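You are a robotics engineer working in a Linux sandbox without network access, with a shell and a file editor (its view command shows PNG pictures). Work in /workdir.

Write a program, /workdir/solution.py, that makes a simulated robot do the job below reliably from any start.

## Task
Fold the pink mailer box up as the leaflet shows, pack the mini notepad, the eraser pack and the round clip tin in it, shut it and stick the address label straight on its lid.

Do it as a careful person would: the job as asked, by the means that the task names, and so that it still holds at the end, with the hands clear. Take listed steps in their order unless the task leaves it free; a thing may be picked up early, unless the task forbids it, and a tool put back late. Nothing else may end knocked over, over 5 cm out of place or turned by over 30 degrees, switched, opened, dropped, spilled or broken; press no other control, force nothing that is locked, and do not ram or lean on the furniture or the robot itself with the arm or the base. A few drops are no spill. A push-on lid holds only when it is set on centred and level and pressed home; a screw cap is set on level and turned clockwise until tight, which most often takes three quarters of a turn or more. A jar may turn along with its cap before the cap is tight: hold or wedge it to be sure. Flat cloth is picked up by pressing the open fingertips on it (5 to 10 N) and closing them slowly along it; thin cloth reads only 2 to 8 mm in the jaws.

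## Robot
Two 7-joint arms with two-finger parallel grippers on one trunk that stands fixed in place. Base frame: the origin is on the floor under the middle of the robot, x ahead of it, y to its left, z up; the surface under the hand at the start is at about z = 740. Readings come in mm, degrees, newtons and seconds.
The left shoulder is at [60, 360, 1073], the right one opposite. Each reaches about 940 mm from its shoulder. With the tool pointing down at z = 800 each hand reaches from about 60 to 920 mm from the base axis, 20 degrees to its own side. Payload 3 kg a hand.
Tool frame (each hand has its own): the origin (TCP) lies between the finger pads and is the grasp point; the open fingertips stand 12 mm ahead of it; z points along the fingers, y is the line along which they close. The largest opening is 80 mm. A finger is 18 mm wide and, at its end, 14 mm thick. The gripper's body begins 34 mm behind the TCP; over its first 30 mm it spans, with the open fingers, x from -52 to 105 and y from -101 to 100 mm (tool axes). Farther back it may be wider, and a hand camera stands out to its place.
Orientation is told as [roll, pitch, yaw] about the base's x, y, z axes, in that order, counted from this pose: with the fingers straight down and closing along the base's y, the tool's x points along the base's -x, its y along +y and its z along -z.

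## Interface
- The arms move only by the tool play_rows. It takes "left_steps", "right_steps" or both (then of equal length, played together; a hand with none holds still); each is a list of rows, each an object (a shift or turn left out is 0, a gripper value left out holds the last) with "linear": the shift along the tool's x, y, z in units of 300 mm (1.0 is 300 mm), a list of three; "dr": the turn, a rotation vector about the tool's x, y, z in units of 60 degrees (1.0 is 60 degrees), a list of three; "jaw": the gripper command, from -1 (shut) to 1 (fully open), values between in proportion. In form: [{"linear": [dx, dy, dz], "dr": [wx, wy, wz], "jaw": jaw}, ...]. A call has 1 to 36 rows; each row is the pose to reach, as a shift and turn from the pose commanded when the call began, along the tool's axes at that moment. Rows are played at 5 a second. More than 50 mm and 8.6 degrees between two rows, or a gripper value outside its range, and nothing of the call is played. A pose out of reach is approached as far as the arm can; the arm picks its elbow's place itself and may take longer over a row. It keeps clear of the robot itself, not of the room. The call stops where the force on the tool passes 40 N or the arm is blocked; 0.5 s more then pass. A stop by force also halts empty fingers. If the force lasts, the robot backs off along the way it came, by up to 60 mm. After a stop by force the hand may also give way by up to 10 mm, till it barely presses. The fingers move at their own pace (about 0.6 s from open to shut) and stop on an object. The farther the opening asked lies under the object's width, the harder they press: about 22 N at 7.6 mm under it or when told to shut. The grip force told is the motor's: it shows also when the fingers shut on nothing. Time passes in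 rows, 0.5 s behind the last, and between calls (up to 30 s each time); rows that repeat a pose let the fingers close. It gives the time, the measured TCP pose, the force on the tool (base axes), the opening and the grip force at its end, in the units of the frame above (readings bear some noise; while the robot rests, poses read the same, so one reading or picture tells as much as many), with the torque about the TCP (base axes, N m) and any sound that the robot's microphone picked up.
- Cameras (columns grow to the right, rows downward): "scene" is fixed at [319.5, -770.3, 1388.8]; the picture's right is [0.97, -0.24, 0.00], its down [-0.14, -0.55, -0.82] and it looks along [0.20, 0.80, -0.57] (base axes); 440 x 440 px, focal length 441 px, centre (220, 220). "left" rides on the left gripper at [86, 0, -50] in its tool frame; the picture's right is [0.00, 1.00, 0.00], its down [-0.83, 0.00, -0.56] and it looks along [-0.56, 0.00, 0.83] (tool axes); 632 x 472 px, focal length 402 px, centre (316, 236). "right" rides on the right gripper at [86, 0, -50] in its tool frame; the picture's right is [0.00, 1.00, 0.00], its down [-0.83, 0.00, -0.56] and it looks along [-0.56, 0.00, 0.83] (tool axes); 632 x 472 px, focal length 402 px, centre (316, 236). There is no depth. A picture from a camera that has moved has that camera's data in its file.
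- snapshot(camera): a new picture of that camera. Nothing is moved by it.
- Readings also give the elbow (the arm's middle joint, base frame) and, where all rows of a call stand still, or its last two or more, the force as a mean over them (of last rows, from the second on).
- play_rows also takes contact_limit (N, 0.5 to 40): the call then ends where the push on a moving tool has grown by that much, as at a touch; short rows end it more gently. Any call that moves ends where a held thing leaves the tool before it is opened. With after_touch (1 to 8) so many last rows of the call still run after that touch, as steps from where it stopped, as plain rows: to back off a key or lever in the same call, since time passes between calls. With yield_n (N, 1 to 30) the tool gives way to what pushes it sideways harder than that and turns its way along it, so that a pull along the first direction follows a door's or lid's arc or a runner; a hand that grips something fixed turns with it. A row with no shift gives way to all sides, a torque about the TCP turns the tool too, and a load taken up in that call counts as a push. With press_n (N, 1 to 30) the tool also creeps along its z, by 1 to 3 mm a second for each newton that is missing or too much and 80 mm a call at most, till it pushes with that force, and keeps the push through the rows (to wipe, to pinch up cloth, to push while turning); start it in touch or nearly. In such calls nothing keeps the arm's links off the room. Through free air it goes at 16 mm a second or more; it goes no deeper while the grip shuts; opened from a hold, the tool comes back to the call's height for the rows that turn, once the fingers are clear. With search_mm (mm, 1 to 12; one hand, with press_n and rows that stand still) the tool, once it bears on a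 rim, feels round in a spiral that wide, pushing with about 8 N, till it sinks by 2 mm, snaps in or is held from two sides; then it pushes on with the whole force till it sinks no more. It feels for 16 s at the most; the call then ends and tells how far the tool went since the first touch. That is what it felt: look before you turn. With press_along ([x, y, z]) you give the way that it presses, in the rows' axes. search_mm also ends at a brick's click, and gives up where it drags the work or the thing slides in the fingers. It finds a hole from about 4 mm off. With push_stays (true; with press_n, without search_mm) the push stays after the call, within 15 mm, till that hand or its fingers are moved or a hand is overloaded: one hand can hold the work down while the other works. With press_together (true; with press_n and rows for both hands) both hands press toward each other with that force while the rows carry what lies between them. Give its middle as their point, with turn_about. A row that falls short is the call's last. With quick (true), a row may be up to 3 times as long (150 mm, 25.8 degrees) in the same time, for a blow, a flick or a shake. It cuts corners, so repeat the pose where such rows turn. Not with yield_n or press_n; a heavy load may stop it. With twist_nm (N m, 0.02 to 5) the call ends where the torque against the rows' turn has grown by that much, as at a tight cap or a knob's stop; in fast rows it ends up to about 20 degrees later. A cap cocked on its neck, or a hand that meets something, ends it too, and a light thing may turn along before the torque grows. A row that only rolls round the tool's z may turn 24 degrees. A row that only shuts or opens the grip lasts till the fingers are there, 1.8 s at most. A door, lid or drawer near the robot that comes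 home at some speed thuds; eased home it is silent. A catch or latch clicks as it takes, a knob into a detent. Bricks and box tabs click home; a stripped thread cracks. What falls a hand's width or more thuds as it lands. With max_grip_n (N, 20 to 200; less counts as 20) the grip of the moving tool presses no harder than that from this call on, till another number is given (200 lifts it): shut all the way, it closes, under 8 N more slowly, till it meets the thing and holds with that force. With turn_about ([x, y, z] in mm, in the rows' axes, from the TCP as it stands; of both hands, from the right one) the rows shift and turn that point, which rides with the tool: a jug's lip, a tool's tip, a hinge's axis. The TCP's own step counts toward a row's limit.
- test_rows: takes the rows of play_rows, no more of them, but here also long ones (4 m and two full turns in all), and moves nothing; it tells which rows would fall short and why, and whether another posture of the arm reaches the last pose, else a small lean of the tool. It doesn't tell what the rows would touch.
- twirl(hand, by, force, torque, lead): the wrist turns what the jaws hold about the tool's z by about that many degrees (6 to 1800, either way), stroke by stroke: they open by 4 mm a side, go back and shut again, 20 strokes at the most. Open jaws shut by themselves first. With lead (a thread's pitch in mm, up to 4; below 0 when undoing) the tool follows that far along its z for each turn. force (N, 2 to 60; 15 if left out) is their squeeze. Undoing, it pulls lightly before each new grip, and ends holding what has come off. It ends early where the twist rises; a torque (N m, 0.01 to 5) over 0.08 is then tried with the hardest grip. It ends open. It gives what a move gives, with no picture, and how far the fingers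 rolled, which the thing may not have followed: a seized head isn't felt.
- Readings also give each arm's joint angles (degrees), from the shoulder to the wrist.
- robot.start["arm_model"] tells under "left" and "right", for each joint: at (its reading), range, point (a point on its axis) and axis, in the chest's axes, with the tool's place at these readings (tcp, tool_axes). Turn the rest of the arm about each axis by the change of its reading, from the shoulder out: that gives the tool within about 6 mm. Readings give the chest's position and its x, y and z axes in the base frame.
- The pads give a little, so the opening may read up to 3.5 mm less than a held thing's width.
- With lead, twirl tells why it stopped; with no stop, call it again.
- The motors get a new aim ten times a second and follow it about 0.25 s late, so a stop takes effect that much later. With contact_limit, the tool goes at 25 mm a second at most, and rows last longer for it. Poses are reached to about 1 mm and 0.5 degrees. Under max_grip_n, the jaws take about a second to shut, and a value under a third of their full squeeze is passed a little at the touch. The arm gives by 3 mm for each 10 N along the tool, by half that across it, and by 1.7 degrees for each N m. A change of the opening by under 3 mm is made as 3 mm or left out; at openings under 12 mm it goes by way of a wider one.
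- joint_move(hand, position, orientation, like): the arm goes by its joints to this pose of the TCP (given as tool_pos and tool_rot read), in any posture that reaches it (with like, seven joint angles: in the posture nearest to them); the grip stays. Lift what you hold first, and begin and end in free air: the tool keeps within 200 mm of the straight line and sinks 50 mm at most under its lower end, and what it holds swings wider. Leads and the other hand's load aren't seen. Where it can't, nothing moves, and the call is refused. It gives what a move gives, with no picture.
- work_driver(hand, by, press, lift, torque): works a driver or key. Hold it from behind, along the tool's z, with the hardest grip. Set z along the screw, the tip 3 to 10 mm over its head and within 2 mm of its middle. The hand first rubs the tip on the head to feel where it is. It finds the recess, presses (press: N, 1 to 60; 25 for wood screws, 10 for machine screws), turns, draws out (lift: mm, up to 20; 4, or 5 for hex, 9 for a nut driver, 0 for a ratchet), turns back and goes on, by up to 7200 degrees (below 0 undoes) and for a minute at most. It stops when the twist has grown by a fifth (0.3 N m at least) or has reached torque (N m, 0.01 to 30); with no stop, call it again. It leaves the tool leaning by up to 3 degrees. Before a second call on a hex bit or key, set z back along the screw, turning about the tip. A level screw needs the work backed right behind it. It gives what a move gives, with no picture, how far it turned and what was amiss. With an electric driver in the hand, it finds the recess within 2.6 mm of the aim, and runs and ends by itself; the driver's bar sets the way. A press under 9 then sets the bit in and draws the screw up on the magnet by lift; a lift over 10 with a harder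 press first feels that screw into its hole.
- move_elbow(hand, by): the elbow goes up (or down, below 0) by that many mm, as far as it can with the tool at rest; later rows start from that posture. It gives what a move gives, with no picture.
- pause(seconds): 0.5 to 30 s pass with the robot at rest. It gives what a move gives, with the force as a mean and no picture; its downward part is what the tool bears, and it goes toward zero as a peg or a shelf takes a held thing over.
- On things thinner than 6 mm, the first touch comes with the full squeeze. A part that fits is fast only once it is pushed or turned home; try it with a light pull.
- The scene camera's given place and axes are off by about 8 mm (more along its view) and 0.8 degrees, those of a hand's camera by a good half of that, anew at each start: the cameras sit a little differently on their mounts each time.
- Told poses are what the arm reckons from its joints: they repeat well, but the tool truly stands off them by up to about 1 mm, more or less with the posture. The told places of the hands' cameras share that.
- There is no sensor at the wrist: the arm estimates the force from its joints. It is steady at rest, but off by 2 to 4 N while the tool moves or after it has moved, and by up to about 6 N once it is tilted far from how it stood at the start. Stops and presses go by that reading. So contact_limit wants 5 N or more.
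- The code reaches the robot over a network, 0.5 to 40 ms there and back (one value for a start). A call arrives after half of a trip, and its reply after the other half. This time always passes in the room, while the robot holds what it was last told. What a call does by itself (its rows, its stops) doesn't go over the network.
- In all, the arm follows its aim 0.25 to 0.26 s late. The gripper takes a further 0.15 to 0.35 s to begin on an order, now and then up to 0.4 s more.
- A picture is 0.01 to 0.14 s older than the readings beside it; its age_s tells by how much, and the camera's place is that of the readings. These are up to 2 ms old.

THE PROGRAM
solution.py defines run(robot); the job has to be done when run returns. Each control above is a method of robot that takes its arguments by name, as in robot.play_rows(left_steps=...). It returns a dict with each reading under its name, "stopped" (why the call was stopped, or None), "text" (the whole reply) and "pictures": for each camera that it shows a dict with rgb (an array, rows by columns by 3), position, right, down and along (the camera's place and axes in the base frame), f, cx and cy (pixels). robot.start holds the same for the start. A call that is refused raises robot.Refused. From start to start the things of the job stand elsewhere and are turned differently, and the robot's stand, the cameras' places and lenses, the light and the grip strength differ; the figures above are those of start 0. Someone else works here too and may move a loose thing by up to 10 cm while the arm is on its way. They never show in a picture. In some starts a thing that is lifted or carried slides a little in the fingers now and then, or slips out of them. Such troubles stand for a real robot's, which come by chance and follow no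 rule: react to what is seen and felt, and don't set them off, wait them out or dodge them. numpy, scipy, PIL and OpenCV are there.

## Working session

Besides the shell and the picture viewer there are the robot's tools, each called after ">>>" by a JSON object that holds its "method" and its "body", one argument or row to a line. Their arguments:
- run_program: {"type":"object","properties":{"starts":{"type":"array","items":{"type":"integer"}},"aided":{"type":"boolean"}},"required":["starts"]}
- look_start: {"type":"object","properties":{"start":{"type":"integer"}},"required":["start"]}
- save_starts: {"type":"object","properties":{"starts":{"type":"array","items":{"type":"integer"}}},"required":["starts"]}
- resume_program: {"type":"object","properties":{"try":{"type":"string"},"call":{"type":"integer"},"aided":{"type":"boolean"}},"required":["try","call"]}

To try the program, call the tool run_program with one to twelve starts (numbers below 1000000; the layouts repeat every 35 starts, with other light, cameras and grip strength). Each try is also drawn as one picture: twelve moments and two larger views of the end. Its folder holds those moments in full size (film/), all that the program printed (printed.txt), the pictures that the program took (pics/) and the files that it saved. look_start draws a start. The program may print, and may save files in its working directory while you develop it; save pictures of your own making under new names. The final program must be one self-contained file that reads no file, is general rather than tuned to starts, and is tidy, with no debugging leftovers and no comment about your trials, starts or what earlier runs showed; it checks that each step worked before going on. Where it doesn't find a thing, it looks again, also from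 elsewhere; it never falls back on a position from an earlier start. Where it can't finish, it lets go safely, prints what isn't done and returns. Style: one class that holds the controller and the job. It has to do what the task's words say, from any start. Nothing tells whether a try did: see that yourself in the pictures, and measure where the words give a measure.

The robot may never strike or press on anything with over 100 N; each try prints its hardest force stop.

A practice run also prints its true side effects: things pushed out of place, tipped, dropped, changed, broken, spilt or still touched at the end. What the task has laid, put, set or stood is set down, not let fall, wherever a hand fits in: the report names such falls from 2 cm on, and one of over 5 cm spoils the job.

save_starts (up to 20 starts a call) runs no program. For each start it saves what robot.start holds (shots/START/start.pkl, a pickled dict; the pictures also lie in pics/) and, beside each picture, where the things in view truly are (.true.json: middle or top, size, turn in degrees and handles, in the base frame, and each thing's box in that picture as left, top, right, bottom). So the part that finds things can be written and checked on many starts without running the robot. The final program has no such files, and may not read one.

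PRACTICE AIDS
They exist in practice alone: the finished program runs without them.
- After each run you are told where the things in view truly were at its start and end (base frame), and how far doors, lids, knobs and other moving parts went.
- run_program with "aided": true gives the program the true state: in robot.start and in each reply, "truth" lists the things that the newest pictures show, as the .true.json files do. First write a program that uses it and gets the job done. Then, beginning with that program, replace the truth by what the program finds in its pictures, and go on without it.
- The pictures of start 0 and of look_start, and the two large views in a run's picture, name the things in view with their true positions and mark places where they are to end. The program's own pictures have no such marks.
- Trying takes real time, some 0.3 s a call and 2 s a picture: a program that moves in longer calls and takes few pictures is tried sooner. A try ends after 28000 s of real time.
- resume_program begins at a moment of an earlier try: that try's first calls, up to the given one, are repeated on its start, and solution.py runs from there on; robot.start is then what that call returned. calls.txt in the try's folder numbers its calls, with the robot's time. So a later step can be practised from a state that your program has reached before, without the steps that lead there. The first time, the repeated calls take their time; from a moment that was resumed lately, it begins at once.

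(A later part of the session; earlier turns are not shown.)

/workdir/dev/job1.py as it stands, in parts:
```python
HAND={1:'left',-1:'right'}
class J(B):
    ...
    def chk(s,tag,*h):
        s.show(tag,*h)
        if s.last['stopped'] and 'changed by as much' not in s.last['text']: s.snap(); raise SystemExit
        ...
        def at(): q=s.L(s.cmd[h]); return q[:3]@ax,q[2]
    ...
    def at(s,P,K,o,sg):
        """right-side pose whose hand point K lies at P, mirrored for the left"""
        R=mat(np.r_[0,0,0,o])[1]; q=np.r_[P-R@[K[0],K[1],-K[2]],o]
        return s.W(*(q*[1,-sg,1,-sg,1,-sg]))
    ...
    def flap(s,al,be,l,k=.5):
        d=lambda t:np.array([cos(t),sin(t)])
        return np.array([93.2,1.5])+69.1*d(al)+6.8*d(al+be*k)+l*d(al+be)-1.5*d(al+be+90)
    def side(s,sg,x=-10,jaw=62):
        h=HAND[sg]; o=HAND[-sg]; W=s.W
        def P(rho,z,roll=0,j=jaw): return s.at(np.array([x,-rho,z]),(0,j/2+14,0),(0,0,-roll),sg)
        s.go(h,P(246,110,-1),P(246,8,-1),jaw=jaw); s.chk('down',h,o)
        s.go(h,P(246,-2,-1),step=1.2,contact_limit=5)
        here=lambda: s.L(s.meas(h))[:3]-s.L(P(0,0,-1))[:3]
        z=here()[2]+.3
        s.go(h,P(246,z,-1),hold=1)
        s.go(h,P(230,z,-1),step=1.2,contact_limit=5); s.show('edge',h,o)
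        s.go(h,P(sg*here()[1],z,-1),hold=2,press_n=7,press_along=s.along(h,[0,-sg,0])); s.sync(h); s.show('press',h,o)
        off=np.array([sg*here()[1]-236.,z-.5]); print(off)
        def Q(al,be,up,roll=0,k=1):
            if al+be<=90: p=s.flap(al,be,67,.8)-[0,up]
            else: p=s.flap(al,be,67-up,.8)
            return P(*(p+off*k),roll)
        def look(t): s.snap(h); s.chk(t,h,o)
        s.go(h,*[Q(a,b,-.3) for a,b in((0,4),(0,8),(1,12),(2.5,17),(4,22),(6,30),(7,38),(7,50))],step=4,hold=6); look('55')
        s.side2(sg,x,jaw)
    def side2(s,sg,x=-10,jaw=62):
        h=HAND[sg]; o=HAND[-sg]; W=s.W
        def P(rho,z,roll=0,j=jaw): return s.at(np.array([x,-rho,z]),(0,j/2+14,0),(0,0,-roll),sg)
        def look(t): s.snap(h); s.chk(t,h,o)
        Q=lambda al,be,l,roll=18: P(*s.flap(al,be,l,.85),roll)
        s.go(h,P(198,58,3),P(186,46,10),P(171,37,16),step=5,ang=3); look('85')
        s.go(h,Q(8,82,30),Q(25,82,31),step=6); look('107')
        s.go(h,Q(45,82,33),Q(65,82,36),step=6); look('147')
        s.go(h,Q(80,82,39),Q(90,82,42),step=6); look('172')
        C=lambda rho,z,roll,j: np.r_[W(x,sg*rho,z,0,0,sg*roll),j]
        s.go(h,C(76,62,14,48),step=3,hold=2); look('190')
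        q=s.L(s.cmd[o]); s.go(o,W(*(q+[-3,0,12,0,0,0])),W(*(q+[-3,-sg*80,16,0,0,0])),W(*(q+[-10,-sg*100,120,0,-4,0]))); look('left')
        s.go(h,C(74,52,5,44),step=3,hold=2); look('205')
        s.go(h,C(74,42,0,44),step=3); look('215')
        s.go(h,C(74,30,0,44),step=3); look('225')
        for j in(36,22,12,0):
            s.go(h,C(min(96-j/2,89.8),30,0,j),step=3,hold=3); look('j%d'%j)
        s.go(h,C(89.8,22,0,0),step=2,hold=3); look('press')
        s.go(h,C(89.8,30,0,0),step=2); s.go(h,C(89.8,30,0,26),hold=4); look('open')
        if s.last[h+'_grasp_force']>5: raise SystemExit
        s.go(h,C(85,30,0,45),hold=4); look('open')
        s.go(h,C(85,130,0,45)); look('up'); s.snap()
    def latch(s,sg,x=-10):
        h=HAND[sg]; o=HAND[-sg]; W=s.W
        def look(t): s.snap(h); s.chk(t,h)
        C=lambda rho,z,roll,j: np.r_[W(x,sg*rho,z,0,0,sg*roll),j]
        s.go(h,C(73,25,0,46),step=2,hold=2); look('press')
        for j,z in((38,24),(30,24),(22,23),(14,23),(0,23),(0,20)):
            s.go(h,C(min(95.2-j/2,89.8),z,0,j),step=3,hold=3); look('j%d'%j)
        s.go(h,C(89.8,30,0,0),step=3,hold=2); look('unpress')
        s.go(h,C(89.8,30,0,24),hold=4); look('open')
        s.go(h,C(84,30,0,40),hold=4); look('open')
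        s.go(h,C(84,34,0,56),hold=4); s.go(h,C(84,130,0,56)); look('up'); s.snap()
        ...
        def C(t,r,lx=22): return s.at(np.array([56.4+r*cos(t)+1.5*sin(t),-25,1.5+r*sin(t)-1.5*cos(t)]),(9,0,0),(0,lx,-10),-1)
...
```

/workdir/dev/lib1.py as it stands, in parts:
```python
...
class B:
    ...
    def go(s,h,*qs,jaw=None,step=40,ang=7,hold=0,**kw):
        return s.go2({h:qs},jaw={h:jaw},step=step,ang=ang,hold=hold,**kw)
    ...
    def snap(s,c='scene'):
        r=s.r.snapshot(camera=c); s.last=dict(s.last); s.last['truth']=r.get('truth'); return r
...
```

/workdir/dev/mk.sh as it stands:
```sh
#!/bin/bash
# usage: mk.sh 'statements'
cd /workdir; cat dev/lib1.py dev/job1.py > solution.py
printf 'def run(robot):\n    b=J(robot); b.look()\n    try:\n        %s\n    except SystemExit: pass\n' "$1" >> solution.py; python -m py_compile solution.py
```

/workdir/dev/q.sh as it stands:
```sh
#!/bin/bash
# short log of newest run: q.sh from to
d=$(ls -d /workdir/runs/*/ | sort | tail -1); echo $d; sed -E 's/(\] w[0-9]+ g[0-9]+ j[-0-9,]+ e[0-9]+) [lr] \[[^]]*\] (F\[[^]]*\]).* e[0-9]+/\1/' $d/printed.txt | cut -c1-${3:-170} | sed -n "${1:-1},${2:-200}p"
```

>>> {"method": "resume_program", "body": {
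  "try": "046_start0",
  "call": 135,
  "aided": true
}}

```text
start 0: the program ran to its end; ended at 337 s after 63 calls; force stops 0; side effects: none; picture: runs/048_start0/film.png
truly, at the start (base frame, mm): pink mailer box middle [461.0, -8.0, 741.0], turned -100.0 degrees; mini notepad middle [459.0, 330.0, 748.0], turned -101.0 degrees; pink mailer box inside top [464.0, -9.0, 743.0], turned -100.0 degrees; eraser pack middle [623.0, 186.0, 748.0], turned -102.0 degrees; round clip tin middle [407.0, 236.0, 748.0], turned 23.0 degrees; address label middle [624.0, -355.0, 815.0], turned -104.0 degrees; pink mailer box right lid wing middle [619.0, -146.0, 741.0], turned to 0.0 degrees (shut 90.0, open 0.0); pink mailer box right back ear middle [528.0, -137.0, 741.0], turned to 0.0 degrees (shut 90.0, open 0.0); pink mailer box lid middle [638.0, -40.0, 741.0], turned to -0.0 degrees (shut 90.0, open 0.0); pink mailer box right outer wall middle [438.0, -134.0, 741.0], turned to -0.0 degrees (shut 90.0, open 0.0); pink mailer box back wall middle [550.0, -24.0, 741.0], turned to -0.0 degrees (shut 90.0, open 0.0); pink mailer box right wall top middle [431.0, -171.0, 741.0], turned to 0.0 degrees (shut 90.0, open 0.0); label feeder middle [666.0, -365.0, 777.0], turned -104.0 degrees; pink mailer box right inner wall middle [424.0, -208.0, 741.0], turned to 0.0 degrees (shut 90.0, open 0.0); pink mailer box tuck flap middle [722.0, -56.0, 741.0], turned to -0.0 degrees (shut 90.0, open 0.0); pink mailer box right front ear middle [352.0, -105.0, 741.0], turned to -0.0 degrees (shut 90.0, open 0.0)
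truly, at the end (base frame, mm): pink mailer box middle [442.0, 12.0, 741.0], turned -100.0 degrees; pink mailer box inside top [446.0, 11.0, 743.0], turned -100.0 degrees; eraser pack middle [623.0, 186.0, 748.0], turned -102.0 degrees; round clip tin middle [396.0, 239.0, 748.0], turned 25.0 degrees; address label middle [624.0, -355.0, 815.0], turned -104.0 degrees; pink mailer box right inner wall middle [423.0, -93.0, 817.0], turned to 70.3 degrees (shut 90.0, open 0.0); pink mailer box right lid wing middle [489.0, -106.0, 865.0], turned to 0.1 degrees (shut 90.0, open 0.0); pink mailer box right wall top middle [418.0, -123.0, 799.0], turned to 31.5 degrees (shut 90.0, open 0.0); pink mailer box left lid wing middle [527.0, 106.0, 865.0], turned to 0.1 degrees (shut 90.0, open 0.0); pink mailer box right front ear middle [394.0, -71.0, 775.0], turned to 88.7 degrees (shut 90.0, open 0.0); pink mailer box right back ear middle [461.0, -84.0, 777.0], turned to 87.1 degrees (shut 90.0, open 0.0); pink mailer box right outer wall middle [422.0, -101.0, 769.0], turned to 51.3 degrees (shut 90.0, open 0.0); pink mailer box left front ear middle [398.0, 136.0, 774.0], turned to -18.4 degrees (shut 90.0, open 0.0); pink mailer box lid middle [508.0, 0.0, 865.0], turned to 3.9 degrees (shut 90.0, open 0.0); pink mailer box left outer wall middle [465.0, 138.0, 742.0], turned to 0.2 degrees (shut 90.0, open 0.0); pink mailer box tuck flap middle [512.0, 0.0, 951.0], turned to 1.0 degrees (shut 90.0, open 0.0)
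truly, parts that move: pink mailer box right lid wing turns from 90 (shut) to 0 (open) degrees: 0 at the start, 0 to 0.1 on the way, 0.1 at the end; pink mailer box right back ear turns from 90 (shut) to 0 (open) degrees: 0 at the start, -18.5 to 151.4 on the way, 87.1 at the end; pink mailer box lid turns from 90 (shut) to 0 (open) degrees: -0 at the start, -0 to 4.2 on the way, 3.9 at the end; pink mailer box right outer wall turns from 90 (shut) to 0 (open) degrees: -0 at the start, -0 to 90.4 on the way, 51.3 at the end; pink mailer box back wall turns from 90 (shut) to 0 (open) degrees: -0 at the start, -0 to 92.3 on the way, 87 at the end; pink mailer box right wall top turns from 90 (shut) to 0 (open) degrees: 0 at the start, 0 to 60.5 on the way, 31.5 at the end; pink mailer box right inner wall turns from 90 (shut) to 0 (open) degrees: 0 at the start, 0 to 123.9 on the way, 70.3 at the end; pink mailer box tuck flap turns from 90 (shut) to 0 (open) degrees: -0 at the start, -0 to 1.2 on the way, 1 at the end
] F[-0.9 1.3 -2.8] w76 g0 j-58,36,52 e597 bw=88 fw=88 ld=4 rbe=89 rfe=91 riw=67 row=85 rwt=41 box[443 -6.0 741],-11,0
318.2 205 r [-10.0 -72 52 -0 0 -5.4] F[-0.5 -0.5 1.1] w44 g0 j96,74,-6 e384 l [-21.4 199 113 -1.1 -3.7 -0] F[-0.7 0.9 -2.5] w76 g0 j-58,37,52 e597 bw=88 fw=88 rbe=89 rfe=91 riw=76 row=86 rwt=48 box[444 -3.0 741],-11,0
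319.5 215 r [-10.5 -71 42 0 0 -0] F[-1.2 2.8 1.3] w44 g0 j93,74,-3 e369 l [-21.4 199 113 -1.1 -3.7 -0] F[-0.6 1.1 -2.5] w76 g0 j-58,37,52 e597 bw=88 fw=88 rbe=89 rfe=90 riw=86 row=86 rwt=51 box[444 -3.0 741],-11,0
320.9 225 r [-10.6 -72 30 0 0 -0.3] F[-1.8 1.3 1.3] w44 g0 j94,73,-3 e365 l [-21.4 199 113 -1.1 -3.7 -0] F[-0.6 1.0 -2.4] w76 g0 j-58,37,52 e597 bw=88 fw=88 rbe=89 rfe=89 riw=95 row=87 rwt=50 box[444 -4.0 741],-11,0
323.1 j36 r [-10.6 -76 31 0 -0 -0.4] F[-1.4 2.2 2.2] w37 g0 j94,73,-3 e366 l [-21.4 199 113 -1.1 -3.7 -0] F[-0.5 1.0 -2.5] w76 g0 j-58,37,52 e597 bw=88 fw=88 rbe=89 rfe=89 riw=102 row=88 rwt=47 box[444 -7.0 741],-11,0
324.9 j22 r [-9.8 -83 31 0 0 0] F[-1.5 1.0 -0.4] w22 g2 j94,73,-4 e366 l [-21.4 199 113 -1.1 -3.7 -0] F[-0.5 1.0 -2.4] w76 g0 j-58,37,52 e597 bw=87 fw=88 rbe=90 rfe=90 riw=116 row=89 rwt=47 box[445 -8.0 742],-11,0
326.5 j12 r [-10.1 -87 30 0 0 0] F[-1.4 0.4 0.7] w14 g3 j94,73,-4 e367 l [-21.4 199 113 -1.1 -3.7 -0] F[-0.5 1.0 -2.4] w76 g0 j-58,37,52 e597 bw=87 fw=88 rbe=90 rfe=90 riw=124 row=90 rwt=49 box[444 -9.0 742],-11,0
328.2 j0 r [-10.1 -87 30 0 -0 0] F[-1.4 0 0.9] w9 g16 j94,73,-4 e367 l [-21.4 199 113 -1.1 -3.7 -0] F[-0.6 1.0 -2.5] w76 g0 j-58,37,52 e597 bw=87 fw=88 rbe=90 rfe=90 riw=122 row=90 rwt=57 box[445 -7.0 742],-11,0
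330.2 press r [-10.0 -87 29.7 0 -0 -0] F[-5.1 -2.1 20.7] w9 g17 j95,73,-4 e364 l [-21.7 199 114 -1.1 -3.7 -0] F[-0.6 0.9 -2.5] w76 g0 j-58,37,52 e597 bw=87 fw=88 rbe=90 rfe=90 riw=119 row=90 rwt=60 box[445 -7.0 741],-11,0
333.3 open r [-10.3 -87 30 0 -0 -0] F[-1.4 0.5 0.3] w26 g1 j94,73,-4 e365 l [-21.4 199 113 -1.1 -3.7 -0] F[-0.5 0.9 -2.5] w76 g0 j-58,37,52 e597 bw=87 fw=88 rbe=89 rfe=89 riw=110 row=89 rwt=49 box[443 -14.0 741],-11,0
334.9 open r [-10.0 -83 30 0 -0 -0] F[-0.7 1.5 1.3] w45 g0 j94,73,-4 e365 l [-21.4 199 113 -1.1 -3.7 -0] F[-0.5 1.0 -2.4] w76 g0 j-58,37,52 e597 bw=87 fw=88 rbe=89 rfe=89 riw=102 row=87 rwt=45 box[443 -12.0 741],-11,0
336.5 up r [-10.5 -83 130 -0 0.3 -0] F[-1.4 0.8 0.6] w42 g0 j82,80,-2 e403 l [-21.4 199 113 -1.1 -3.7 -0] F[-0.4 0.9 -2.6] w76 g0 j-58,37,52 e597 lfe=-18 ld=4 rbe=87 rfe=89 riw=70 row=51 rwt=32 box[442 12.0 741],-10,0
```

```bash
cd /workdir; dev/q.sh 1 32 175 | sed -E 's/ j[-0-9,]+ e[0-9]+//; s/l(be|fe)=-?[0-9]+ //g'; grep -i -E "sound|click" runs/048_start0/printed.txt
```

```text
/workdir/runs/048_start0/

249.2 e0 r [129 -92 36 127 23.1 -28.9] F[-0 0 0] w80 g0 bw=87 fw=73 rbe=-18 box[443 -9.0 741],-11,0

260.0 e120 r [10.9 -124 41 -7.2 -19.4 -3.3] F[-0.7 1.0 -2.6] w80 g0 bw=83 fw=73 ld=4 rbe=118 rfe=91 box[443 -9.0 741],-11,0
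262.4 e140 r [31 -116 42 0.5 -24.0 -2.1] F[0.9 -0.4 0.8] w80 g0 bw=76 fw=73 ld=4 rbe=136 rfe=91 box[443 -9.0 741],-11,0
267.9 held r [46 -111 41 6.0 -28.2 -2.1] F[-0.7 2.1 0.9] w80 g0 bw=74 fw=73 ld=4 rbe=151 rfe=91 box[443 -9.0 741],-11,0
271.9 free r [28.0 -201 109 12.1 -23.4 -20.3] F[-1.2 1.9 -2.0] w80 g0 bw=74 fw=73 rbe=87 rfe=91 box[443 -9.0 741],-11,0
285.6 nudged r [-80 -200 120 -0 -0 -15.2] F[-1.2 2.2 -0.4] w0 g17 bw=89 fw=88 rfe=91 box[443 -9.0 741],-11,0
287.5 down r [-10.7 -292 9.1 -0.3 0.3 1.0] F[-0.6 0.4 1.0] w62 g0 bw=89 fw=88 ld=4 box[443 -9.0 741],-11,0
   | stopped in row 9 (right hand): the force on the tool changed by as much as was asked; the commanded pose now lies on the row's line, as far along as the tool got
   | stopped in row 12 (right hand): the force on the tool changed by as much as was asked; the commanded pose now lies on the row's line, as far along as the tool got
293.9 edge r [-9.7 -281 1.6 -0.3 -0.3 1.0] F[0.4 -1.1 0.3] w62 g0 bw=89 fw=88 box[443 -9.0 741],-11,0
295.0 press r [-9.9 -280 1.5 0.3 0 1.3] F[-2.0 -7.4 0] w60 g0 bw=89 fw=88 box[443 -9.0 741],-11,0
[-0.8  0.2]
301.6 55 r [-10.2 -247 71 0 -0 -0] F[-0.4 -0.9 1.4] w62 g0 bw=89 fw=88 riw=15 row=6 rwt=38 box[443 -9.0 741],-11,0
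304.9 85 r [-10.9 -212 24.4 0 0 -16.1] F[-2.9 0.3 -0] w62 g0 bw=89 fw=88 riw=60 rwt=32 box[443 -9.0 741],-11,0
306.9 107 r [-10.5 -189 54 0 0 -18.1] F[-0.3 1.1 -1.4] w62 g0 fw=88 rfe=91 riw=58 row=22 rwt=36 box[443 -9.0 741],-11,0
309.9 147 r [-10.0 -129 76 0 0 -18.2] F[-0.6 1.1 -0.8] w62 g0 rbe=87 rfe=91 riw=60 row=56 rwt=37 box[443 -9.0 741],-11,0
312.2 172 r [-11.0 -86 67 0 0 -18.2] F[-1.1 1.2 1.2] w62 g0 rbe=88 rfe=91 riw=63 row=79 rwt=39 box[443 -9.0 741],-11,0
314.2 190 r [-10.3 -76 64 0 0 -15.2] F[-1.8 -6.1 4.5] w48 g0 rbe=89 rfe=91 riw=66 row=85 rwt=39 box[443 -9.0 741],-11,0
316.2 left r [-10.0 -74 62 -0 0 -14.2] F[0 0 1.3] w48 g0 bw=88 fw=88 ld=4 rbe=89 rfe=91 riw=67 row=85 rwt=41 box[443 -6.0 741],-11,0
318.2 205 r [-10.0 -72 52 -0 0 -5.4] F[-0.5 -0.5 1.1] w44 g0 bw=88 fw=88 rbe=89 rfe=91 riw=76 row=86 rwt=48 box[444 -3.0 741],-11,0
319.5 215 r [-10.5 -71 42 0 0 -0] F[-1.2 2.8 1.3] w44 g0 bw=88 fw=88 rbe=89 rfe=90 riw=86 row=86 rwt=51 box[444 -3.0 741],-11,0
320.9 225 r [-10.6 -72 30 0 0 -0.3] F[-1.8 1.3 1.3] w44 g0 bw=88 fw=88 rbe=89 rfe=89 riw=95 row=87 rwt=50 box[444 -4.0 741],-11,0
323.1 j36 r [-10.6 -76 31 0 -0 -0.4] F[-1.4 2.2 2.2] w37 g0 bw=88 fw=88 rbe=89 rfe=89 riw=102 row=88 rwt=47 box[444 -7.0 741],-11,0
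324.9 j22 r [-9.8 -83 31 0 0 0] F[-1.5 1.0 -0.4] w22 g2 bw=87 fw=88 rbe=90 rfe=90 riw=116 row=89 rwt=47 box[445 -8.0 742],-11,0
326.5 j12 r [-10.1 -87 30 0 0 0] F[-1.4 0.4 0.7] w14 g3 bw=87 fw=88 rbe=90 rfe=90 riw=124 row=90 rwt=49 box[444 -9.0 742],-11,0
328.2 j0 r [-10.1 -87 30 0 -0 0] F[-1.4 0 0.9] w9 g16 bw=87 fw=88 rbe=90 rfe=90 riw=122 row=90 rwt=57 box[445 -7.0 742],-11,0
330.2 press r [-10.0 -87 29.7 0 -0 -0] F[-5.1 -2.1 20.7] w9 g17 bw=87 fw=88 rbe=90 rfe=90 riw=119 row=90 rwt=60 box[445 -7.0 741],-11,0
333.3 open r [-10.3 -87 30 0 -0 -0] F[-1.4 0.5 0.3] w26 g1 bw=87 fw=88 rbe=89 rfe=89 riw=110 row=89 rwt=49 box[443 -14.0 741],-11,0
334.9 open r [-10.0 -83 30 0 -0 -0] F[-0.7 1.5 1.3] w45 g0 bw=87 fw=88 rbe=89 rfe=89 riw=102 row=87 rwt=45 box[443 -12.0 741],-11,0
336.5 up r [-10.5 -83 130 -0 0.3 -0] F[-1.4 0.8 0.6] w42 g0 ld=4 rbe=87 rfe=89 riw=70 row=51 rwt=32 box[442 12.0 741],-10,0
```

```bash
cd /workdir; grep -n "s play_rows" runs/048_start0/calls.txt | awk '$2>284 && $2<306' | cut -c1-40; python - <<'E'
s=open('dev/job1.py').read()
s=s.replace("        s.side2(sg,x,jaw)\n","        s.crease(sg,x,jaw); s.side2(sg,x,jaw)\n")
s=s.replace("    def side2(s,sg","""    def crease(s,sg,x=-10,jaw=62):
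        h=HAND[sg]; o=HAND[-sg]
        def P(rho,z,roll=0,j=jaw): return s.at(np.array([x,-rho,z]),(0,j/2+14,0),(0,0,-roll),sg)
        def look(t): s.snap(h); s.chk(t,h,o)
        def Q(al,be,up=12):
            if al+be<=90: return P(*(s.flap(al,be,67,.8)-[0,up]))
            return P(*s.flap(al,be,67-up,.8))
        s.go(h,Q(5,38,0),Q(3,28,0),P(236,45),P(236,28),step=10); look('off')
        s.go(h,*[Q(a,b) for a,b in((3,30),(5,40),(6,50),(7,60),(7,70))],step=6); look('77')
        s.go(h,*[Q(a,b) for a,b in((7,80),(7,90),(7,100))],step=6); look('107')
        s.go(h,Q(7,112),step=6,hold=14); look('119')
        s.go(h,Q(7,100),Q(7,85),Q(5,70),Q(3,58),step=12); look('back')
    def side2(s,sg""")
s=s.replace("s.go(h,P(198,58,3),P(186,46,10),P(171,37,16),step=5,ang=3); look('85')","s.go(h,P(204,42,6),P(190,34,14),P(175,34,18),step=5,ang=3); look('85')")
a=s.index("        s.go(h,C(74,30,0,44),step=3); look('225')"); b=s.index("    def latch(")
s=s[:a]+"""        s.go(h,C(74,27,0,44),step=3); look('225')
        for j in(30,18,0):
            s.go(h,C(min(96-j/2,89.8),26,0,j),step=3,hold=3); look('j%d'%j)
        s.go(h,C(89.8,18,0,0),step=2,hold=3); look('press')
        s.go(h,C(89.8,28,0,0),step=2); s.go(h,C(89.8,28,0,26),hold=4); look('open')
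        if s.last[h+'_grasp_force']>5: raise SystemExit
        s.go(h,C(85,30,0,45),hold=4); look('open')
        s.go(h,C(85,130,0,45)); look('up'); s.snap()
"""+s[b:]
open('dev/job1.py','w').write(s)
E
dev/mk.sh "b.crease(-1); b.side2(-1)"; awk '$2>284 && $2<306' runs/048_start0/calls.txt
```

```text
153:153 284.1 s play_rows
154:154 285.6 s play_rows
156:156 287.5 s play_rows
157:157 290.1 s play_rows
158:158 291.0 s play_rows
159:159 293.9 s play_rows
160:160 295.0 s play_rows
161:161 301.6 s play_rows
163:163 304.9 s play_rows
153 284.1 s play_rows
154 285.6 s play_rows
155 285.6 s snapshot
156 287.5 s play_rows
157 290.1 s play_rows
158 291.0 s play_rows
159 293.9 s play_rows
160 295.0 s play_rows
161 301.6 s play_rows
162 301.6 s snapshot
163 304.9 s play_rows
164 304.9 s snapshot
```

>>> {"method": "resume_program", "body": {
  "try": "048_start0",
  "call": 161,
  "aided": true
}}

```text
start 0: the program ran to its end; ended at 348 s after 45 calls; force stops 0; side effects: none; picture: runs/049_start0/film.png
truly, at the start (base frame, mm): pink mailer box middle [461.0, -8.0, 741.0], turned -100.0 degrees; mini notepad middle [459.0, 330.0, 748.0], turned -101.0 degrees; pink mailer box inside top [464.0, -9.0, 743.0], turned -100.0 degrees; eraser pack middle [623.0, 186.0, 748.0], turned -102.0 degrees; round clip tin middle [407.0, 236.0, 748.0], turned 23.0 degrees; address label middle [624.0, -355.0, 815.0], turned -104.0 degrees; pink mailer box right lid wing middle [619.0, -146.0, 741.0], turned to 0.0 degrees (shut 90.0, open 0.0); pink mailer box right back ear middle [528.0, -137.0, 741.0], turned to 0.0 degrees (shut 90.0, open 0.0); pink mailer box lid middle [638.0, -40.0, 741.0], turned to -0.0 degrees (shut 90.0, open 0.0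); pink mailer box right outer wall middle [438.0, -134.0, 741.0], turned to -0.0 degrees (shut 90.0, open 0.0); pink mailer box back wall middle [550.0, -24.0, 741.0], turned to -0.0 degrees (shut 90.0, open 0.0); pink mailer box right wall top middle [431.0, -171.0, 741.0], turned to 0.0 degrees (shut 90.0, open 0.0); label feeder middle [666.0, -365.0, 777.0], turned -104.0 degrees; pink mailer box right inner wall middle [424.0, -208.0, 741.0], turned to 0.0 degrees (shut 90.0, open 0.0); pink mailer box tuck flap middle [722.0, -56.0, 741.0], turned to -0.0 degrees (shut 90.0, open 0.0); pink mailer box right front ear middle [352.0, -105.0, 741.0], turned to -0.0 degrees (shut 90.0, open 0.0)
truly, at the end (base frame, mm): pink mailer box middle [439.0, -8.0, 741.0], turned -101.0 degrees; pink mailer box inside top [443.0, -8.0, 743.0], turned -101.0 degrees; eraser pack middle [623.0, 186.0, 748.0], turned -102.0 degrees; round clip tin middle [396.0, 239.0, 748.0], turned 25.0 degrees; address label middle [624.0, -355.0, 815.0], turned -104.0 degrees; pink mailer box right lid wing middle [480.0, -125.0, 865.0], turned to 0.1 degrees (shut 90.0, open 0.0); pink mailer box right front ear middle [391.0, -90.0, 775.0], turned to 89.8 degrees (shut 90.0, open 0.0); pink mailer box lid middle [500.0, -19.0, 865.0], turned to 4.3 degrees (shut 90.0, open 0.0); pink mailer box right back ear middle [456.0, -104.0, 776.0], turned to 87.0 degrees (shut 90.0, open 0.0); pink mailer box left lid wing middle [520.0, 86.0, 865.0], turned to 0.1 degrees (shut 90.0, open 0.0); pink mailer box left inner wall middle [477.0, 192.0, 742.0], turned to 0.4 degrees (shut 90.0, open 0.0); pink mailer box tuck flap middle [500.0, -19.0, 951.0], turned to 1.0 degrees (shut 90.0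, open 0.0); pink mailer box left front ear middle [396.0, 116.0, 774.0], turned to -18.4 degrees (shut 90.0, open 0.0); pink mailer box left outer wall middle [463.0, 118.0, 742.0], turned to 0.0 degrees (shut 90.0, open 0.0); pink mailer box front wall middle [383.0, 3.0, 776.0], turned to 88.4 degrees (shut 90.0, open 0.0); pink mailer box right outer wall middle [416.0, -133.0, 742.0], turned to 0.0 degrees (shut 90.0, open 0.0)
truly, parts that move: pink mailer box right lid wing turns from 90 (shut) to 0 (open) degrees: 0 at the start, 0 to 0.1 on the way, 0.1 at the end; pink mailer box right back ear turns from 90 (shut) to 0 (open) degrees: 0 at the start, -18.5 to 151.4 on the way, 87 at the end; pink mailer box lid turns from 90 (shut) to 0 (open) degrees: -0 at the start, -0 to 4.3 on the way, 4.3 at the end; pink mailer box right outer wall turns from 90 (shut) to 0 (open) degrees: -0 at the start, -0 to 6.3 on the way, 0 at the end; pink mailer box back wall turns from 90 (shut) to 0 (open) degrees: -0 at the start, -0 to 92.3 on the way, 85.6 at the end; pink mailer box right wall top turns from 90 (shut) to 0 (open) degrees: 0 at the start, 0 to 38.4 on the way, 16.3 at the end; pink mailer box right inner wall turns from 90 (shut) to 0 (open) degrees: 0 at the start, 0 to 14.7 on the way, 0.7 at the end; pink mailer box tuck flap turns from 90 (shut) to 0 (open) degrees: -0 at the start, -0 to 1.1 on the way, 1 at the end
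] F[-0.5 3.6 24.9] w76 g0 j-73,39,71 e505 bw=89 fw=88 lbe=-20 lfe=-18 ld=4 rbe=87 rfe=91 rwt=16 box[443 -9.0 741],-11,0
330.2 left r [-10.0 -75 61 -0 0.3 -14.2] F[-2.2 1.6 0.7] w48 g0 j104,74,-12 e402 l [-22.0 199 113 -1.1 -3.9 -0] F[0 -0.7 -2.3] w76 g0 j-58,36,52 e598 bw=88 fw=88 lfe=-18 ld=4 rbe=87 rfe=91 rwt=16 box[442 -8.0 741],-11,0
332.2 205 r [-9.9 -74 52 -0.3 0 -5.2] F[-0.8 1.4 -1.1] w44 g0 j97,74,-6 e381 l [-22.1 199 113 -1.0 -3.8 -0] F[0 -0.7 -1.4] w76 g0 j-58,36,52 e597 bw=88 fw=88 lbe=-20 lfe=-18 rbe=87 rfe=91 rwt=16 box[442 -8.0 741],-11,0
333.6 215 r [-10.2 -74 42 0 0 -0] F[-0.6 2.2 -1.3] w44 g0 j93,74,-3 e370 l [-22.2 199 113 -1.0 -3.8 -0] F[0 -0 -1.5] w76 g0 j-58,36,52 e597 bw=88 fw=88 lbe=-20 lfe=-18 rbe=87 rfe=91 rwt=16 box[442 -8.0 741],-11,0
335.1 225 r [-9.9 -74 26.8 0 0 -0] F[-2.2 1.0 -0] w44 g0 j94,73,-3 e365 l [-22.1 199 113 -1.0 -3.8 -0] F[0.3 -0 -1.4] w76 g0 j-58,36,52 e597 bw=88 fw=88 lbe=-20 lfe=-18 rbe=87 rfe=91 rwt=16 box[442 -8.0 741],-11,0
336.9 j30 r [-10.5 -80 25.9 0 0 -0] F[-2.2 1.2 0.8] w30 g0 j95,73,-4 e366 l [-22.1 199 113 -1.0 -3.8 -0] F[0.3 -0.3 -1.4] w76 g0 j-58,36,52 e597 bw=88 fw=88 lbe=-20 lfe=-18 rbe=87 rfe=91 rwt=16 box[442 -8.0 741],-11,0
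338.7 j18 r [-10.6 -87 25.8 0 0 -0] F[-1.3 1.5 -0] w18 g0 j95,73,-5 e367 l [-22.1 199 113 -1.0 -3.8 -0] F[0.3 -0.3 -1.5] w76 g0 j-58,36,52 e597 bw=88 fw=88 lbe=-20 lfe=-18 rbe=87 rfe=91 rwt=16 box[442 -8.0 741],-11,0
340.1 j0 r [-10.3 -89 25.9 0 0 -0] F[-2.4 2.6 1.0] w3 g22 j95,73,-5 e367 l [-22.1 199 113 -1.0 -3.8 -0] F[0.3 -0.3 -1.5] w76 g0 j-58,36,52 e597 bw=88 fw=88 lbe=-20 lfe=-18 rbe=87 rfe=90 rwt=16 box[442 -8.0 741],-11,0
342.0 press r [-8.6 -90 22.2 -0 0 -0] F[1.2 2.6 10.7] w3 g22 j96,73,-5 e362 l [-22.2 199 113 -1.0 -3.8 -0] F[0.4 -0 -1.5] w76 g0 j-58,36,52 e597 bw=88 fw=92 lbe=-20 lfe=-18 rbe=87 rfe=90 rwt=16 box[441 -8.0 741],-11,0
345.5 open r [-10.2 -89 27.5 0 0 -0] F[-1.5 1.9 0] w26 g0 j95,73,-5 e365 l [-22.1 199 113 -1.0 -3.8 -0] F[0.3 -0 -1.5] w76 g0 j-58,36,52 e597 bw=86 fw=88 lbe=-20 lfe=-18 rbe=87 rfe=90 rwt=16 box[439 -8.0 741],-11,0
347.1 open r [-9.8 -84 30 0 0 -0] F[-0.5 1.2 -0.9] w45 g0 j94,73,-4 e366 l [-22.1 199 113 -1.0 -3.8 -0] F[0.3 -0 -1.7] w76 g0 j-58,36,52 e597 bw=86 fw=88 lbe=-20 lfe=-18 rbe=87 rfe=90 rwt=16 box[439 -8.0 741],-11,0
348.2 up r [-9.5 -84 130 0 0 -0] F[-1.6 1.9 -0.6] w45 g0 j82,80,-2 e403 l [-22.1 199 113 -1.0 -3.8 -0] F[0.3 -0.5 -1.5] w76 g0 j-58,36,52 e597 bw=86 fw=88 lbe=-20 lfe=-18 ld=4 rbe=87 rfe=90 box[439 -8.0 741],-11,0
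```

```bash
cd /workdir; cat > dev/q.sh <<'E'
#!/bin/bash
d=$(ls -d /workdir/runs/*/ | sort | tail -1); sed -E 's/(\] w[0-9]+ g[0-9]+ j[-0-9,]+ e[0-9]+) [lr] \[[^]]*\] (F\[[^]]*\]).* e[0-9]+/\1/; s/ j[-0-9,]+ e[0-9]+//; s/l(be|fe)=-[0-9]+ //g' $d/printed.txt | grep -v -E "^$|changed by as much" | cut -c1-${3:-170} | sed -n "${1:-1},${2:-200}p"
E
dev/q.sh 1 9
```

```text
303.9 off r [-10.8 -281 27.5 0 0 0] F[-2.3 2.4 0.9] w62 g0 bw=89 fw=88 rbe=87 rwt=16 box[443 -9.0 741],-11,0
307.3 77 r [-9.7 -226 69 0 0 0] F[-1.1 0.7 0.9] w62 g0 bw=89 fw=88 rbe=87 rwt=16 box[443 -9.0 741],-11,0
309.3 107 r [-10.3 -192 69 0 0 0] F[-1.0 0.7 0.4] w62 g0 bw=89 fw=88 rbe=87 rfe=91 rwt=16 box[443 -9.0 741],-11,0
313.2 119 r [-10.7 -180 65 0 0 0] F[-0.9 1.8 0] w62 g0 bw=89 fw=88 rbe=87 rfe=91 rwt=16 box[443 -9.0 741],-11,0
315.4 back r [-10.1 -245 55 0 0 -0] F[-1.4 1.1 -0.4] w62 g0 bw=89 fw=88 rbe=87 rwt=16 box[443 -9.0 741],-11,0
318.8 85 r [-10.5 -218 19.8 -0 0 -18.1] F[-0 1.4 -0.9] w62 g0 bw=89 fw=88 rbe=87 rfe=91 rwt=16 box[443 -9.0 741],-11,0
321.0 107 r [-10.5 -190 53 -0 0 -18.1] F[-0.6 1.5 -0.7] w62 g0 bw=89 fw=88 ld=4 rbe=87 rfe=91 rwt=16 box[443 -9.0 741],-11,0
323.9 147 r [-10.0 -131 76 -0 0 -18.1] F[-1.0 1.3 -1.5] w62 g0 bw=89 fw=88 rbe=87 rfe=91 rwt=16 box[443 -9.0 741],-11,0
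326.3 172 r [-10.2 -88 66 -0 0 -18.1] F[-1.2 0.6 1.0] w62 g0 bw=89 fw=88 ld=4 rbe=87 rfe=91 rwt=16 box[443 -9.0 741],-11,0
```

```bash
cd /workdir; python - <<'E'
s=open('dev/job1.py').read()
s=s.replace("s.go(h,Q(5,38,0),Q(3,28,0),P(236,45),P(236,28),step=10); look('off')","s.go(h,Q(6,46,1),Q(5,46,13),step=4); look('off')")
s=s.replace("for a,b in((3,30),(5,40),(6,50),(7,60),(7,70))","for a,b in((6,52),(7,60),(7,70))")
s=s.replace("s.go(h,Q(7,100),Q(7,85),Q(5,70),Q(3,58),step=12); look('back')","s.go(h,Q(7,100),Q(7,85),Q(5,75),step=12); look('back')")
s=s.replace("P(204,42,6),P(190,34,14),P(175,34,18)","P(190,46,6),P(183,36,14),P(175,34,18)")
open('dev/job1.py','w').write(s)
E
dev/mk.sh "b.crease(-1); b.side2(-1)"
```

```text
(no output)
```

>>> {"method": "resume_program", "body": {
  "try": "048_start0",
  "call": 161,
  "aided": true
}}

```text
start 0: the program ran to its end; ended at 316 s after 14 calls; force stops 1, the hardest at 44 N; side effects: order box is still touched; order box right inner is still touched; order box left side is still touched; picture: runs/050_start0/film.png
truly, at the start (base frame, mm): pink mailer box middle [461.0, -8.0, 741.0], turned -100.0 degrees; mini notepad middle [459.0, 330.0, 748.0], turned -101.0 degrees; pink mailer box inside top [464.0, -9.0, 743.0], turned -100.0 degrees; eraser pack middle [623.0, 186.0, 748.0], turned -102.0 degrees; round clip tin middle [407.0, 236.0, 748.0], turned 23.0 degrees; address label middle [624.0, -355.0, 815.0], turned -104.0 degrees; pink mailer box right lid wing middle [619.0, -146.0, 741.0], turned to 0.0 degrees (shut 90.0, open 0.0); pink mailer box right back ear middle [528.0, -137.0, 741.0], turned to 0.0 degrees (shut 90.0, open 0.0); pink mailer box lid middle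 [638.0, -40.0, 741.0], turned to -0.0 degrees (shut 90.0, open 0.0); pink mailer box right outer wall middle [438.0, -134.0, 741.0], turned to -0.0 degrees (shut 90.0, open 0.0); pink mailer box back wall middle [550.0, -24.0, 741.0], turned to -0.0 degrees (shut 90.0, open 0.0); pink mailer box right wall top middle [431.0, -171.0, 741.0], turned to 0.0 degrees (shut 90.0, open 0.0); label feeder middle [666.0, -365.0, 777.0], turned -104.0 degrees; pink mailer box right inner wall middle [424.0, -208.0, 741.0], turned to 0.0 degrees (shut 90.0, open 0.0); pink mailer box tuck flap middle [722.0, -56.0, 741.0], turned to -0.0 degrees (shut 90.0, open 0.0); pink mailer box right front ear middle [352.0, -105.0, 741.0], turned to -0.0 degrees (shut 90.0, open 0.0)
truly, at the end (base frame, mm): pink mailer box middle [443.0, -7.0, 741.0], turned -101.0 degrees; eraser pack middle [623.0, 186.0, 748.0], turned -102.0 degrees; address label middle [624.0, -355.0, 815.0], turned -104.0 degrees; pink mailer box left outer wall middle [468.0, 118.0, 741.0], turned to -0.0 degrees (shut 90.0, open 0.0); pink mailer box right inner wall middle [408.0, -185.0, 778.0], turned to 1.7 degrees (shut 90.0, open 0.0); pink mailer box left front ear middle [401.0, 117.0, 774.0], turned to -18.4 degrees (shut 90.0, open 0.0); pink mailer box left back ear middle [530.0, 91.0, 774.0], turned to -19.8 degrees (shut 90.0, open 0.0); pink mailer box right wall top middle [412.0, -168.0, 745.0], turned to 62.1 degrees (shut 90.0, open 0.0); pink mailer box left inner wall middle [482.0, 192.0, 742.0], turned to 0.4 degrees (shut 90.0, open 0.0); pink mailer box front wall middle [387.0, 4.0, 776.0], turned to 88.3 degrees (shut 90.0, open 0.0); pink mailer box right outer wall middle [419.0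, -133.0, 741.0], turned to -0.0 degrees (shut 90.0, open 0.0); pink mailer box back wall middle [499.0, -18.0, 776.0], turned to 88.4 degrees (shut 90.0, open 0.0); pink mailer box right front ear middle [394.0, -89.0, 775.0], turned to 90.8 degrees (shut 90.0, open 0.0); pink mailer box right back ear middle [457.0, -103.0, 775.0], turned to 87.0 degrees (shut 90.0, open 0.0); pink mailer box right lid wing middle [477.0, -124.0, 865.0], turned to 0.1 degrees (shut 90.0, open 0.0); pink mailer box tuck flap middle [494.0, -17.0, 951.0], turned to 1.1 degrees (shut 90.0, open 0.0)
truly, parts that move: pink mailer box right lid wing turns from 90 (shut) to 0 (open) degrees: 0 at the start, 0 to 0.1 on the way, 0.1 at the end; pink mailer box right back ear turns from 90 (shut) to 0 (open) degrees: 0 at the start, 0 to 87 on the way, 87 at the end; pink mailer box lid turns from 90 (shut) to 0 (open) degrees: -0 at the start, -0 to -0 on the way, -0 at the end; pink mailer box right outer wall turns from 90 (shut) to 0 (open) degrees: -0 at the start, -0.1 to 6.3 on the way, -0 at the end; pink mailer box back wall turns from 90 (shut) to 0 (open) degrees: -0 at the start, -0 to 88.7 on the way, 88.4 at the end; pink mailer box right wall top turns from 90 (shut) to 0 (open) degrees: 0 at the start, 0 to 104.5 on the way, 62.1 at the end; pink mailer box right inner wall turns from 90 (shut) to 0 (open) degrees: 0 at the start, 0 to 14.7 on the way, 1.7 at the end; pink mailer box tuck flap turns from 90 (shut) to 0 (open) degrees: -0 at the start, -0 to 1.1 on the way, 1.1 at the end
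303.6 off r [-10.3 -258 52 0 -0 -0] F[-0.5 -7.7 7.8] w60 g0 j97,76,-26 e376 l [-11.5 99 3.2 -0.9 -0 0] F[-0.8 3.6 24.9] w76 g0 j-74,39,71 e505 bw=89 fw=88 lbe=-20 lfe=-18 rbe=87 riw=12 rwt=34 box[443 -9.0 741],-11,0
305.7 77 r [-10.3 -227 71 0 -0 -0.5] F[-1.5 -1.6 9.5] w61 g0 j93,77,-22 e383 l [-11.5 99 3.2 -0.9 -0 0] F[-0.8 3.5 25.0] w76 g0 j-74,39,71 e505 bw=89 fw=88 lbe=-20 lfe=-18 rbe=87 riw=15 rwt=61 box[443 -9.0 741],-11,0
307.7 107 r [-10.2 -192 69 0 0 -0] F[-0.8 1.3 1.0] w62 g0 j92,76,-17 e381 l [-11.5 99 3.2 -0.9 -0 0] F[-0.9 3.5 25.1] w76 g0 j-74,39,71 e505 bw=89 fw=88 lbe=-20 lfe=-18 rbe=87 rfe=91 riw=11 rwt=94 box[443 -9.0 741],-11,0
311.7 119 r [-10.8 -180 66 0 0 -0] F[-0.6 1.2 -0] w62 g0 j93,77,-15 e377 l [-11.5 99 3.2 -0.9 -0 0] F[-0.9 3.4 25.1] w76 g0 j-74,39,71 e505 bw=89 fw=88 lbe=-20 lfe=-18 rbe=87 rfe=91 riw=10 rwt=104 box[443 -9.0 741],-11,0
313.5 back r [-10.7 -223 67 0 0 -0] F[-0 1.2 -0] w62 g0 j94,77,-21 e379 l [-11.5 99 3.2 -0.9 -0 0] F[-0.8 3.5 24.9] w76 g0 j-74,39,71 e505 bw=89 fw=88 lbe=-20 lfe=-18 rbe=87 riw=4 rwt=75 box[443 -9.0 741],-11,0
   | stopped in row 12 (right hand): the force on the tool passed its limit at 44 N (the readings are from after the stop); the commanded pose is now the measured one
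316.3 85 r [-8.8 -233 37 0 -0.9 -17.4] F[-0.5 1.1 0.4] w62 g0 j113,79,-37 e403 l [-11.6 100 3.5 -0.9 -0 0] F[-1.3 1.1 -1.1] w76 g0 j-73,39,71 e506 bw=88 fw=88 lbe=-20 lfe=-18 rbe=87 rfe=91 riw=2 rwt=62 box[443 -7.0 741],-11,0
```

```bash
cd /workdir; dev/q.sh 1 10
```

```text
303.6 off r [-10.3 -258 52 0 -0 -0] F[-0.5 -7.7 7.8] w60 g0 bw=89 fw=88 rbe=87 riw=12 rwt=34 box[443 -9.0 741],-11,0
305.7 77 r [-10.3 -227 71 0 -0 -0.5] F[-1.5 -1.6 9.5] w61 g0 bw=89 fw=88 rbe=87 riw=15 rwt=61 box[443 -9.0 741],-11,0
307.7 107 r [-10.2 -192 69 0 0 -0] F[-0.8 1.3 1.0] w62 g0 bw=89 fw=88 rbe=87 rfe=91 riw=11 rwt=94 box[443 -9.0 741],-11,0
311.7 119 r [-10.8 -180 66 0 0 -0] F[-0.6 1.2 -0] w62 g0 bw=89 fw=88 rbe=87 rfe=91 riw=10 rwt=104 box[443 -9.0 741],-11,0
313.5 back r [-10.7 -223 67 0 0 -0] F[-0 1.2 -0] w62 g0 bw=89 fw=88 rbe=87 riw=4 rwt=75 box[443 -9.0 741],-11,0
   | stopped in row 12 (right hand): the force on the tool passed its limit at 44 N (the readings are from after the stop); the commanded pose is now the measured one
316.3 85 r [-8.8 -233 37 0 -0.9 -17.4] F[-0.5 1.1 0.4] w62 g0 bw=88 fw=88 rbe=87 rfe=91 riw=2 rwt=62 box[443 -7.0 741],-11,0
```

```bash
cd /workdir; python - <<'E'
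s=open('dev/job1.py').read()
s=s.replace("s.go(h,Q(6,46,1),Q(5,46,13),step=4); look('off')","s.go(h,Q(5,38,0),Q(3,25,0),P(242,30),P(242,9),step=10); s.go(h,P(231,9),step=4); look('on')")
s=s.replace("for a,b in((6,52),(7,60),(7,70))","for a,b in((2,22),(4,30),(5,40),(6,50),(7,60),(7,70))")
s=s.replace("        s.go(h,Q(7,100),Q(7,85),Q(5,75),step=12); look('back')\n","")
s=s.replace("s.go(h,P(190,46,6),P(183,36,14),P(175,34,18),step=5,ang=3); look('85')","s.go(h,Q(5,100,54,6),Q(5,95,50,18),Q(5,92,32),step=5,ang=3); look('85')")
s=s.replace("s.go(h,Q(8,82,30),Q(25,82,31),step=6)","s.go(h,Q(12,88,31),Q(25,84,31),step=6)")
open('dev/job1.py','w').write(s)
E
dev/mk.sh "b.crease(-1); b.side2(-1)"
```

```text
(no output)
```

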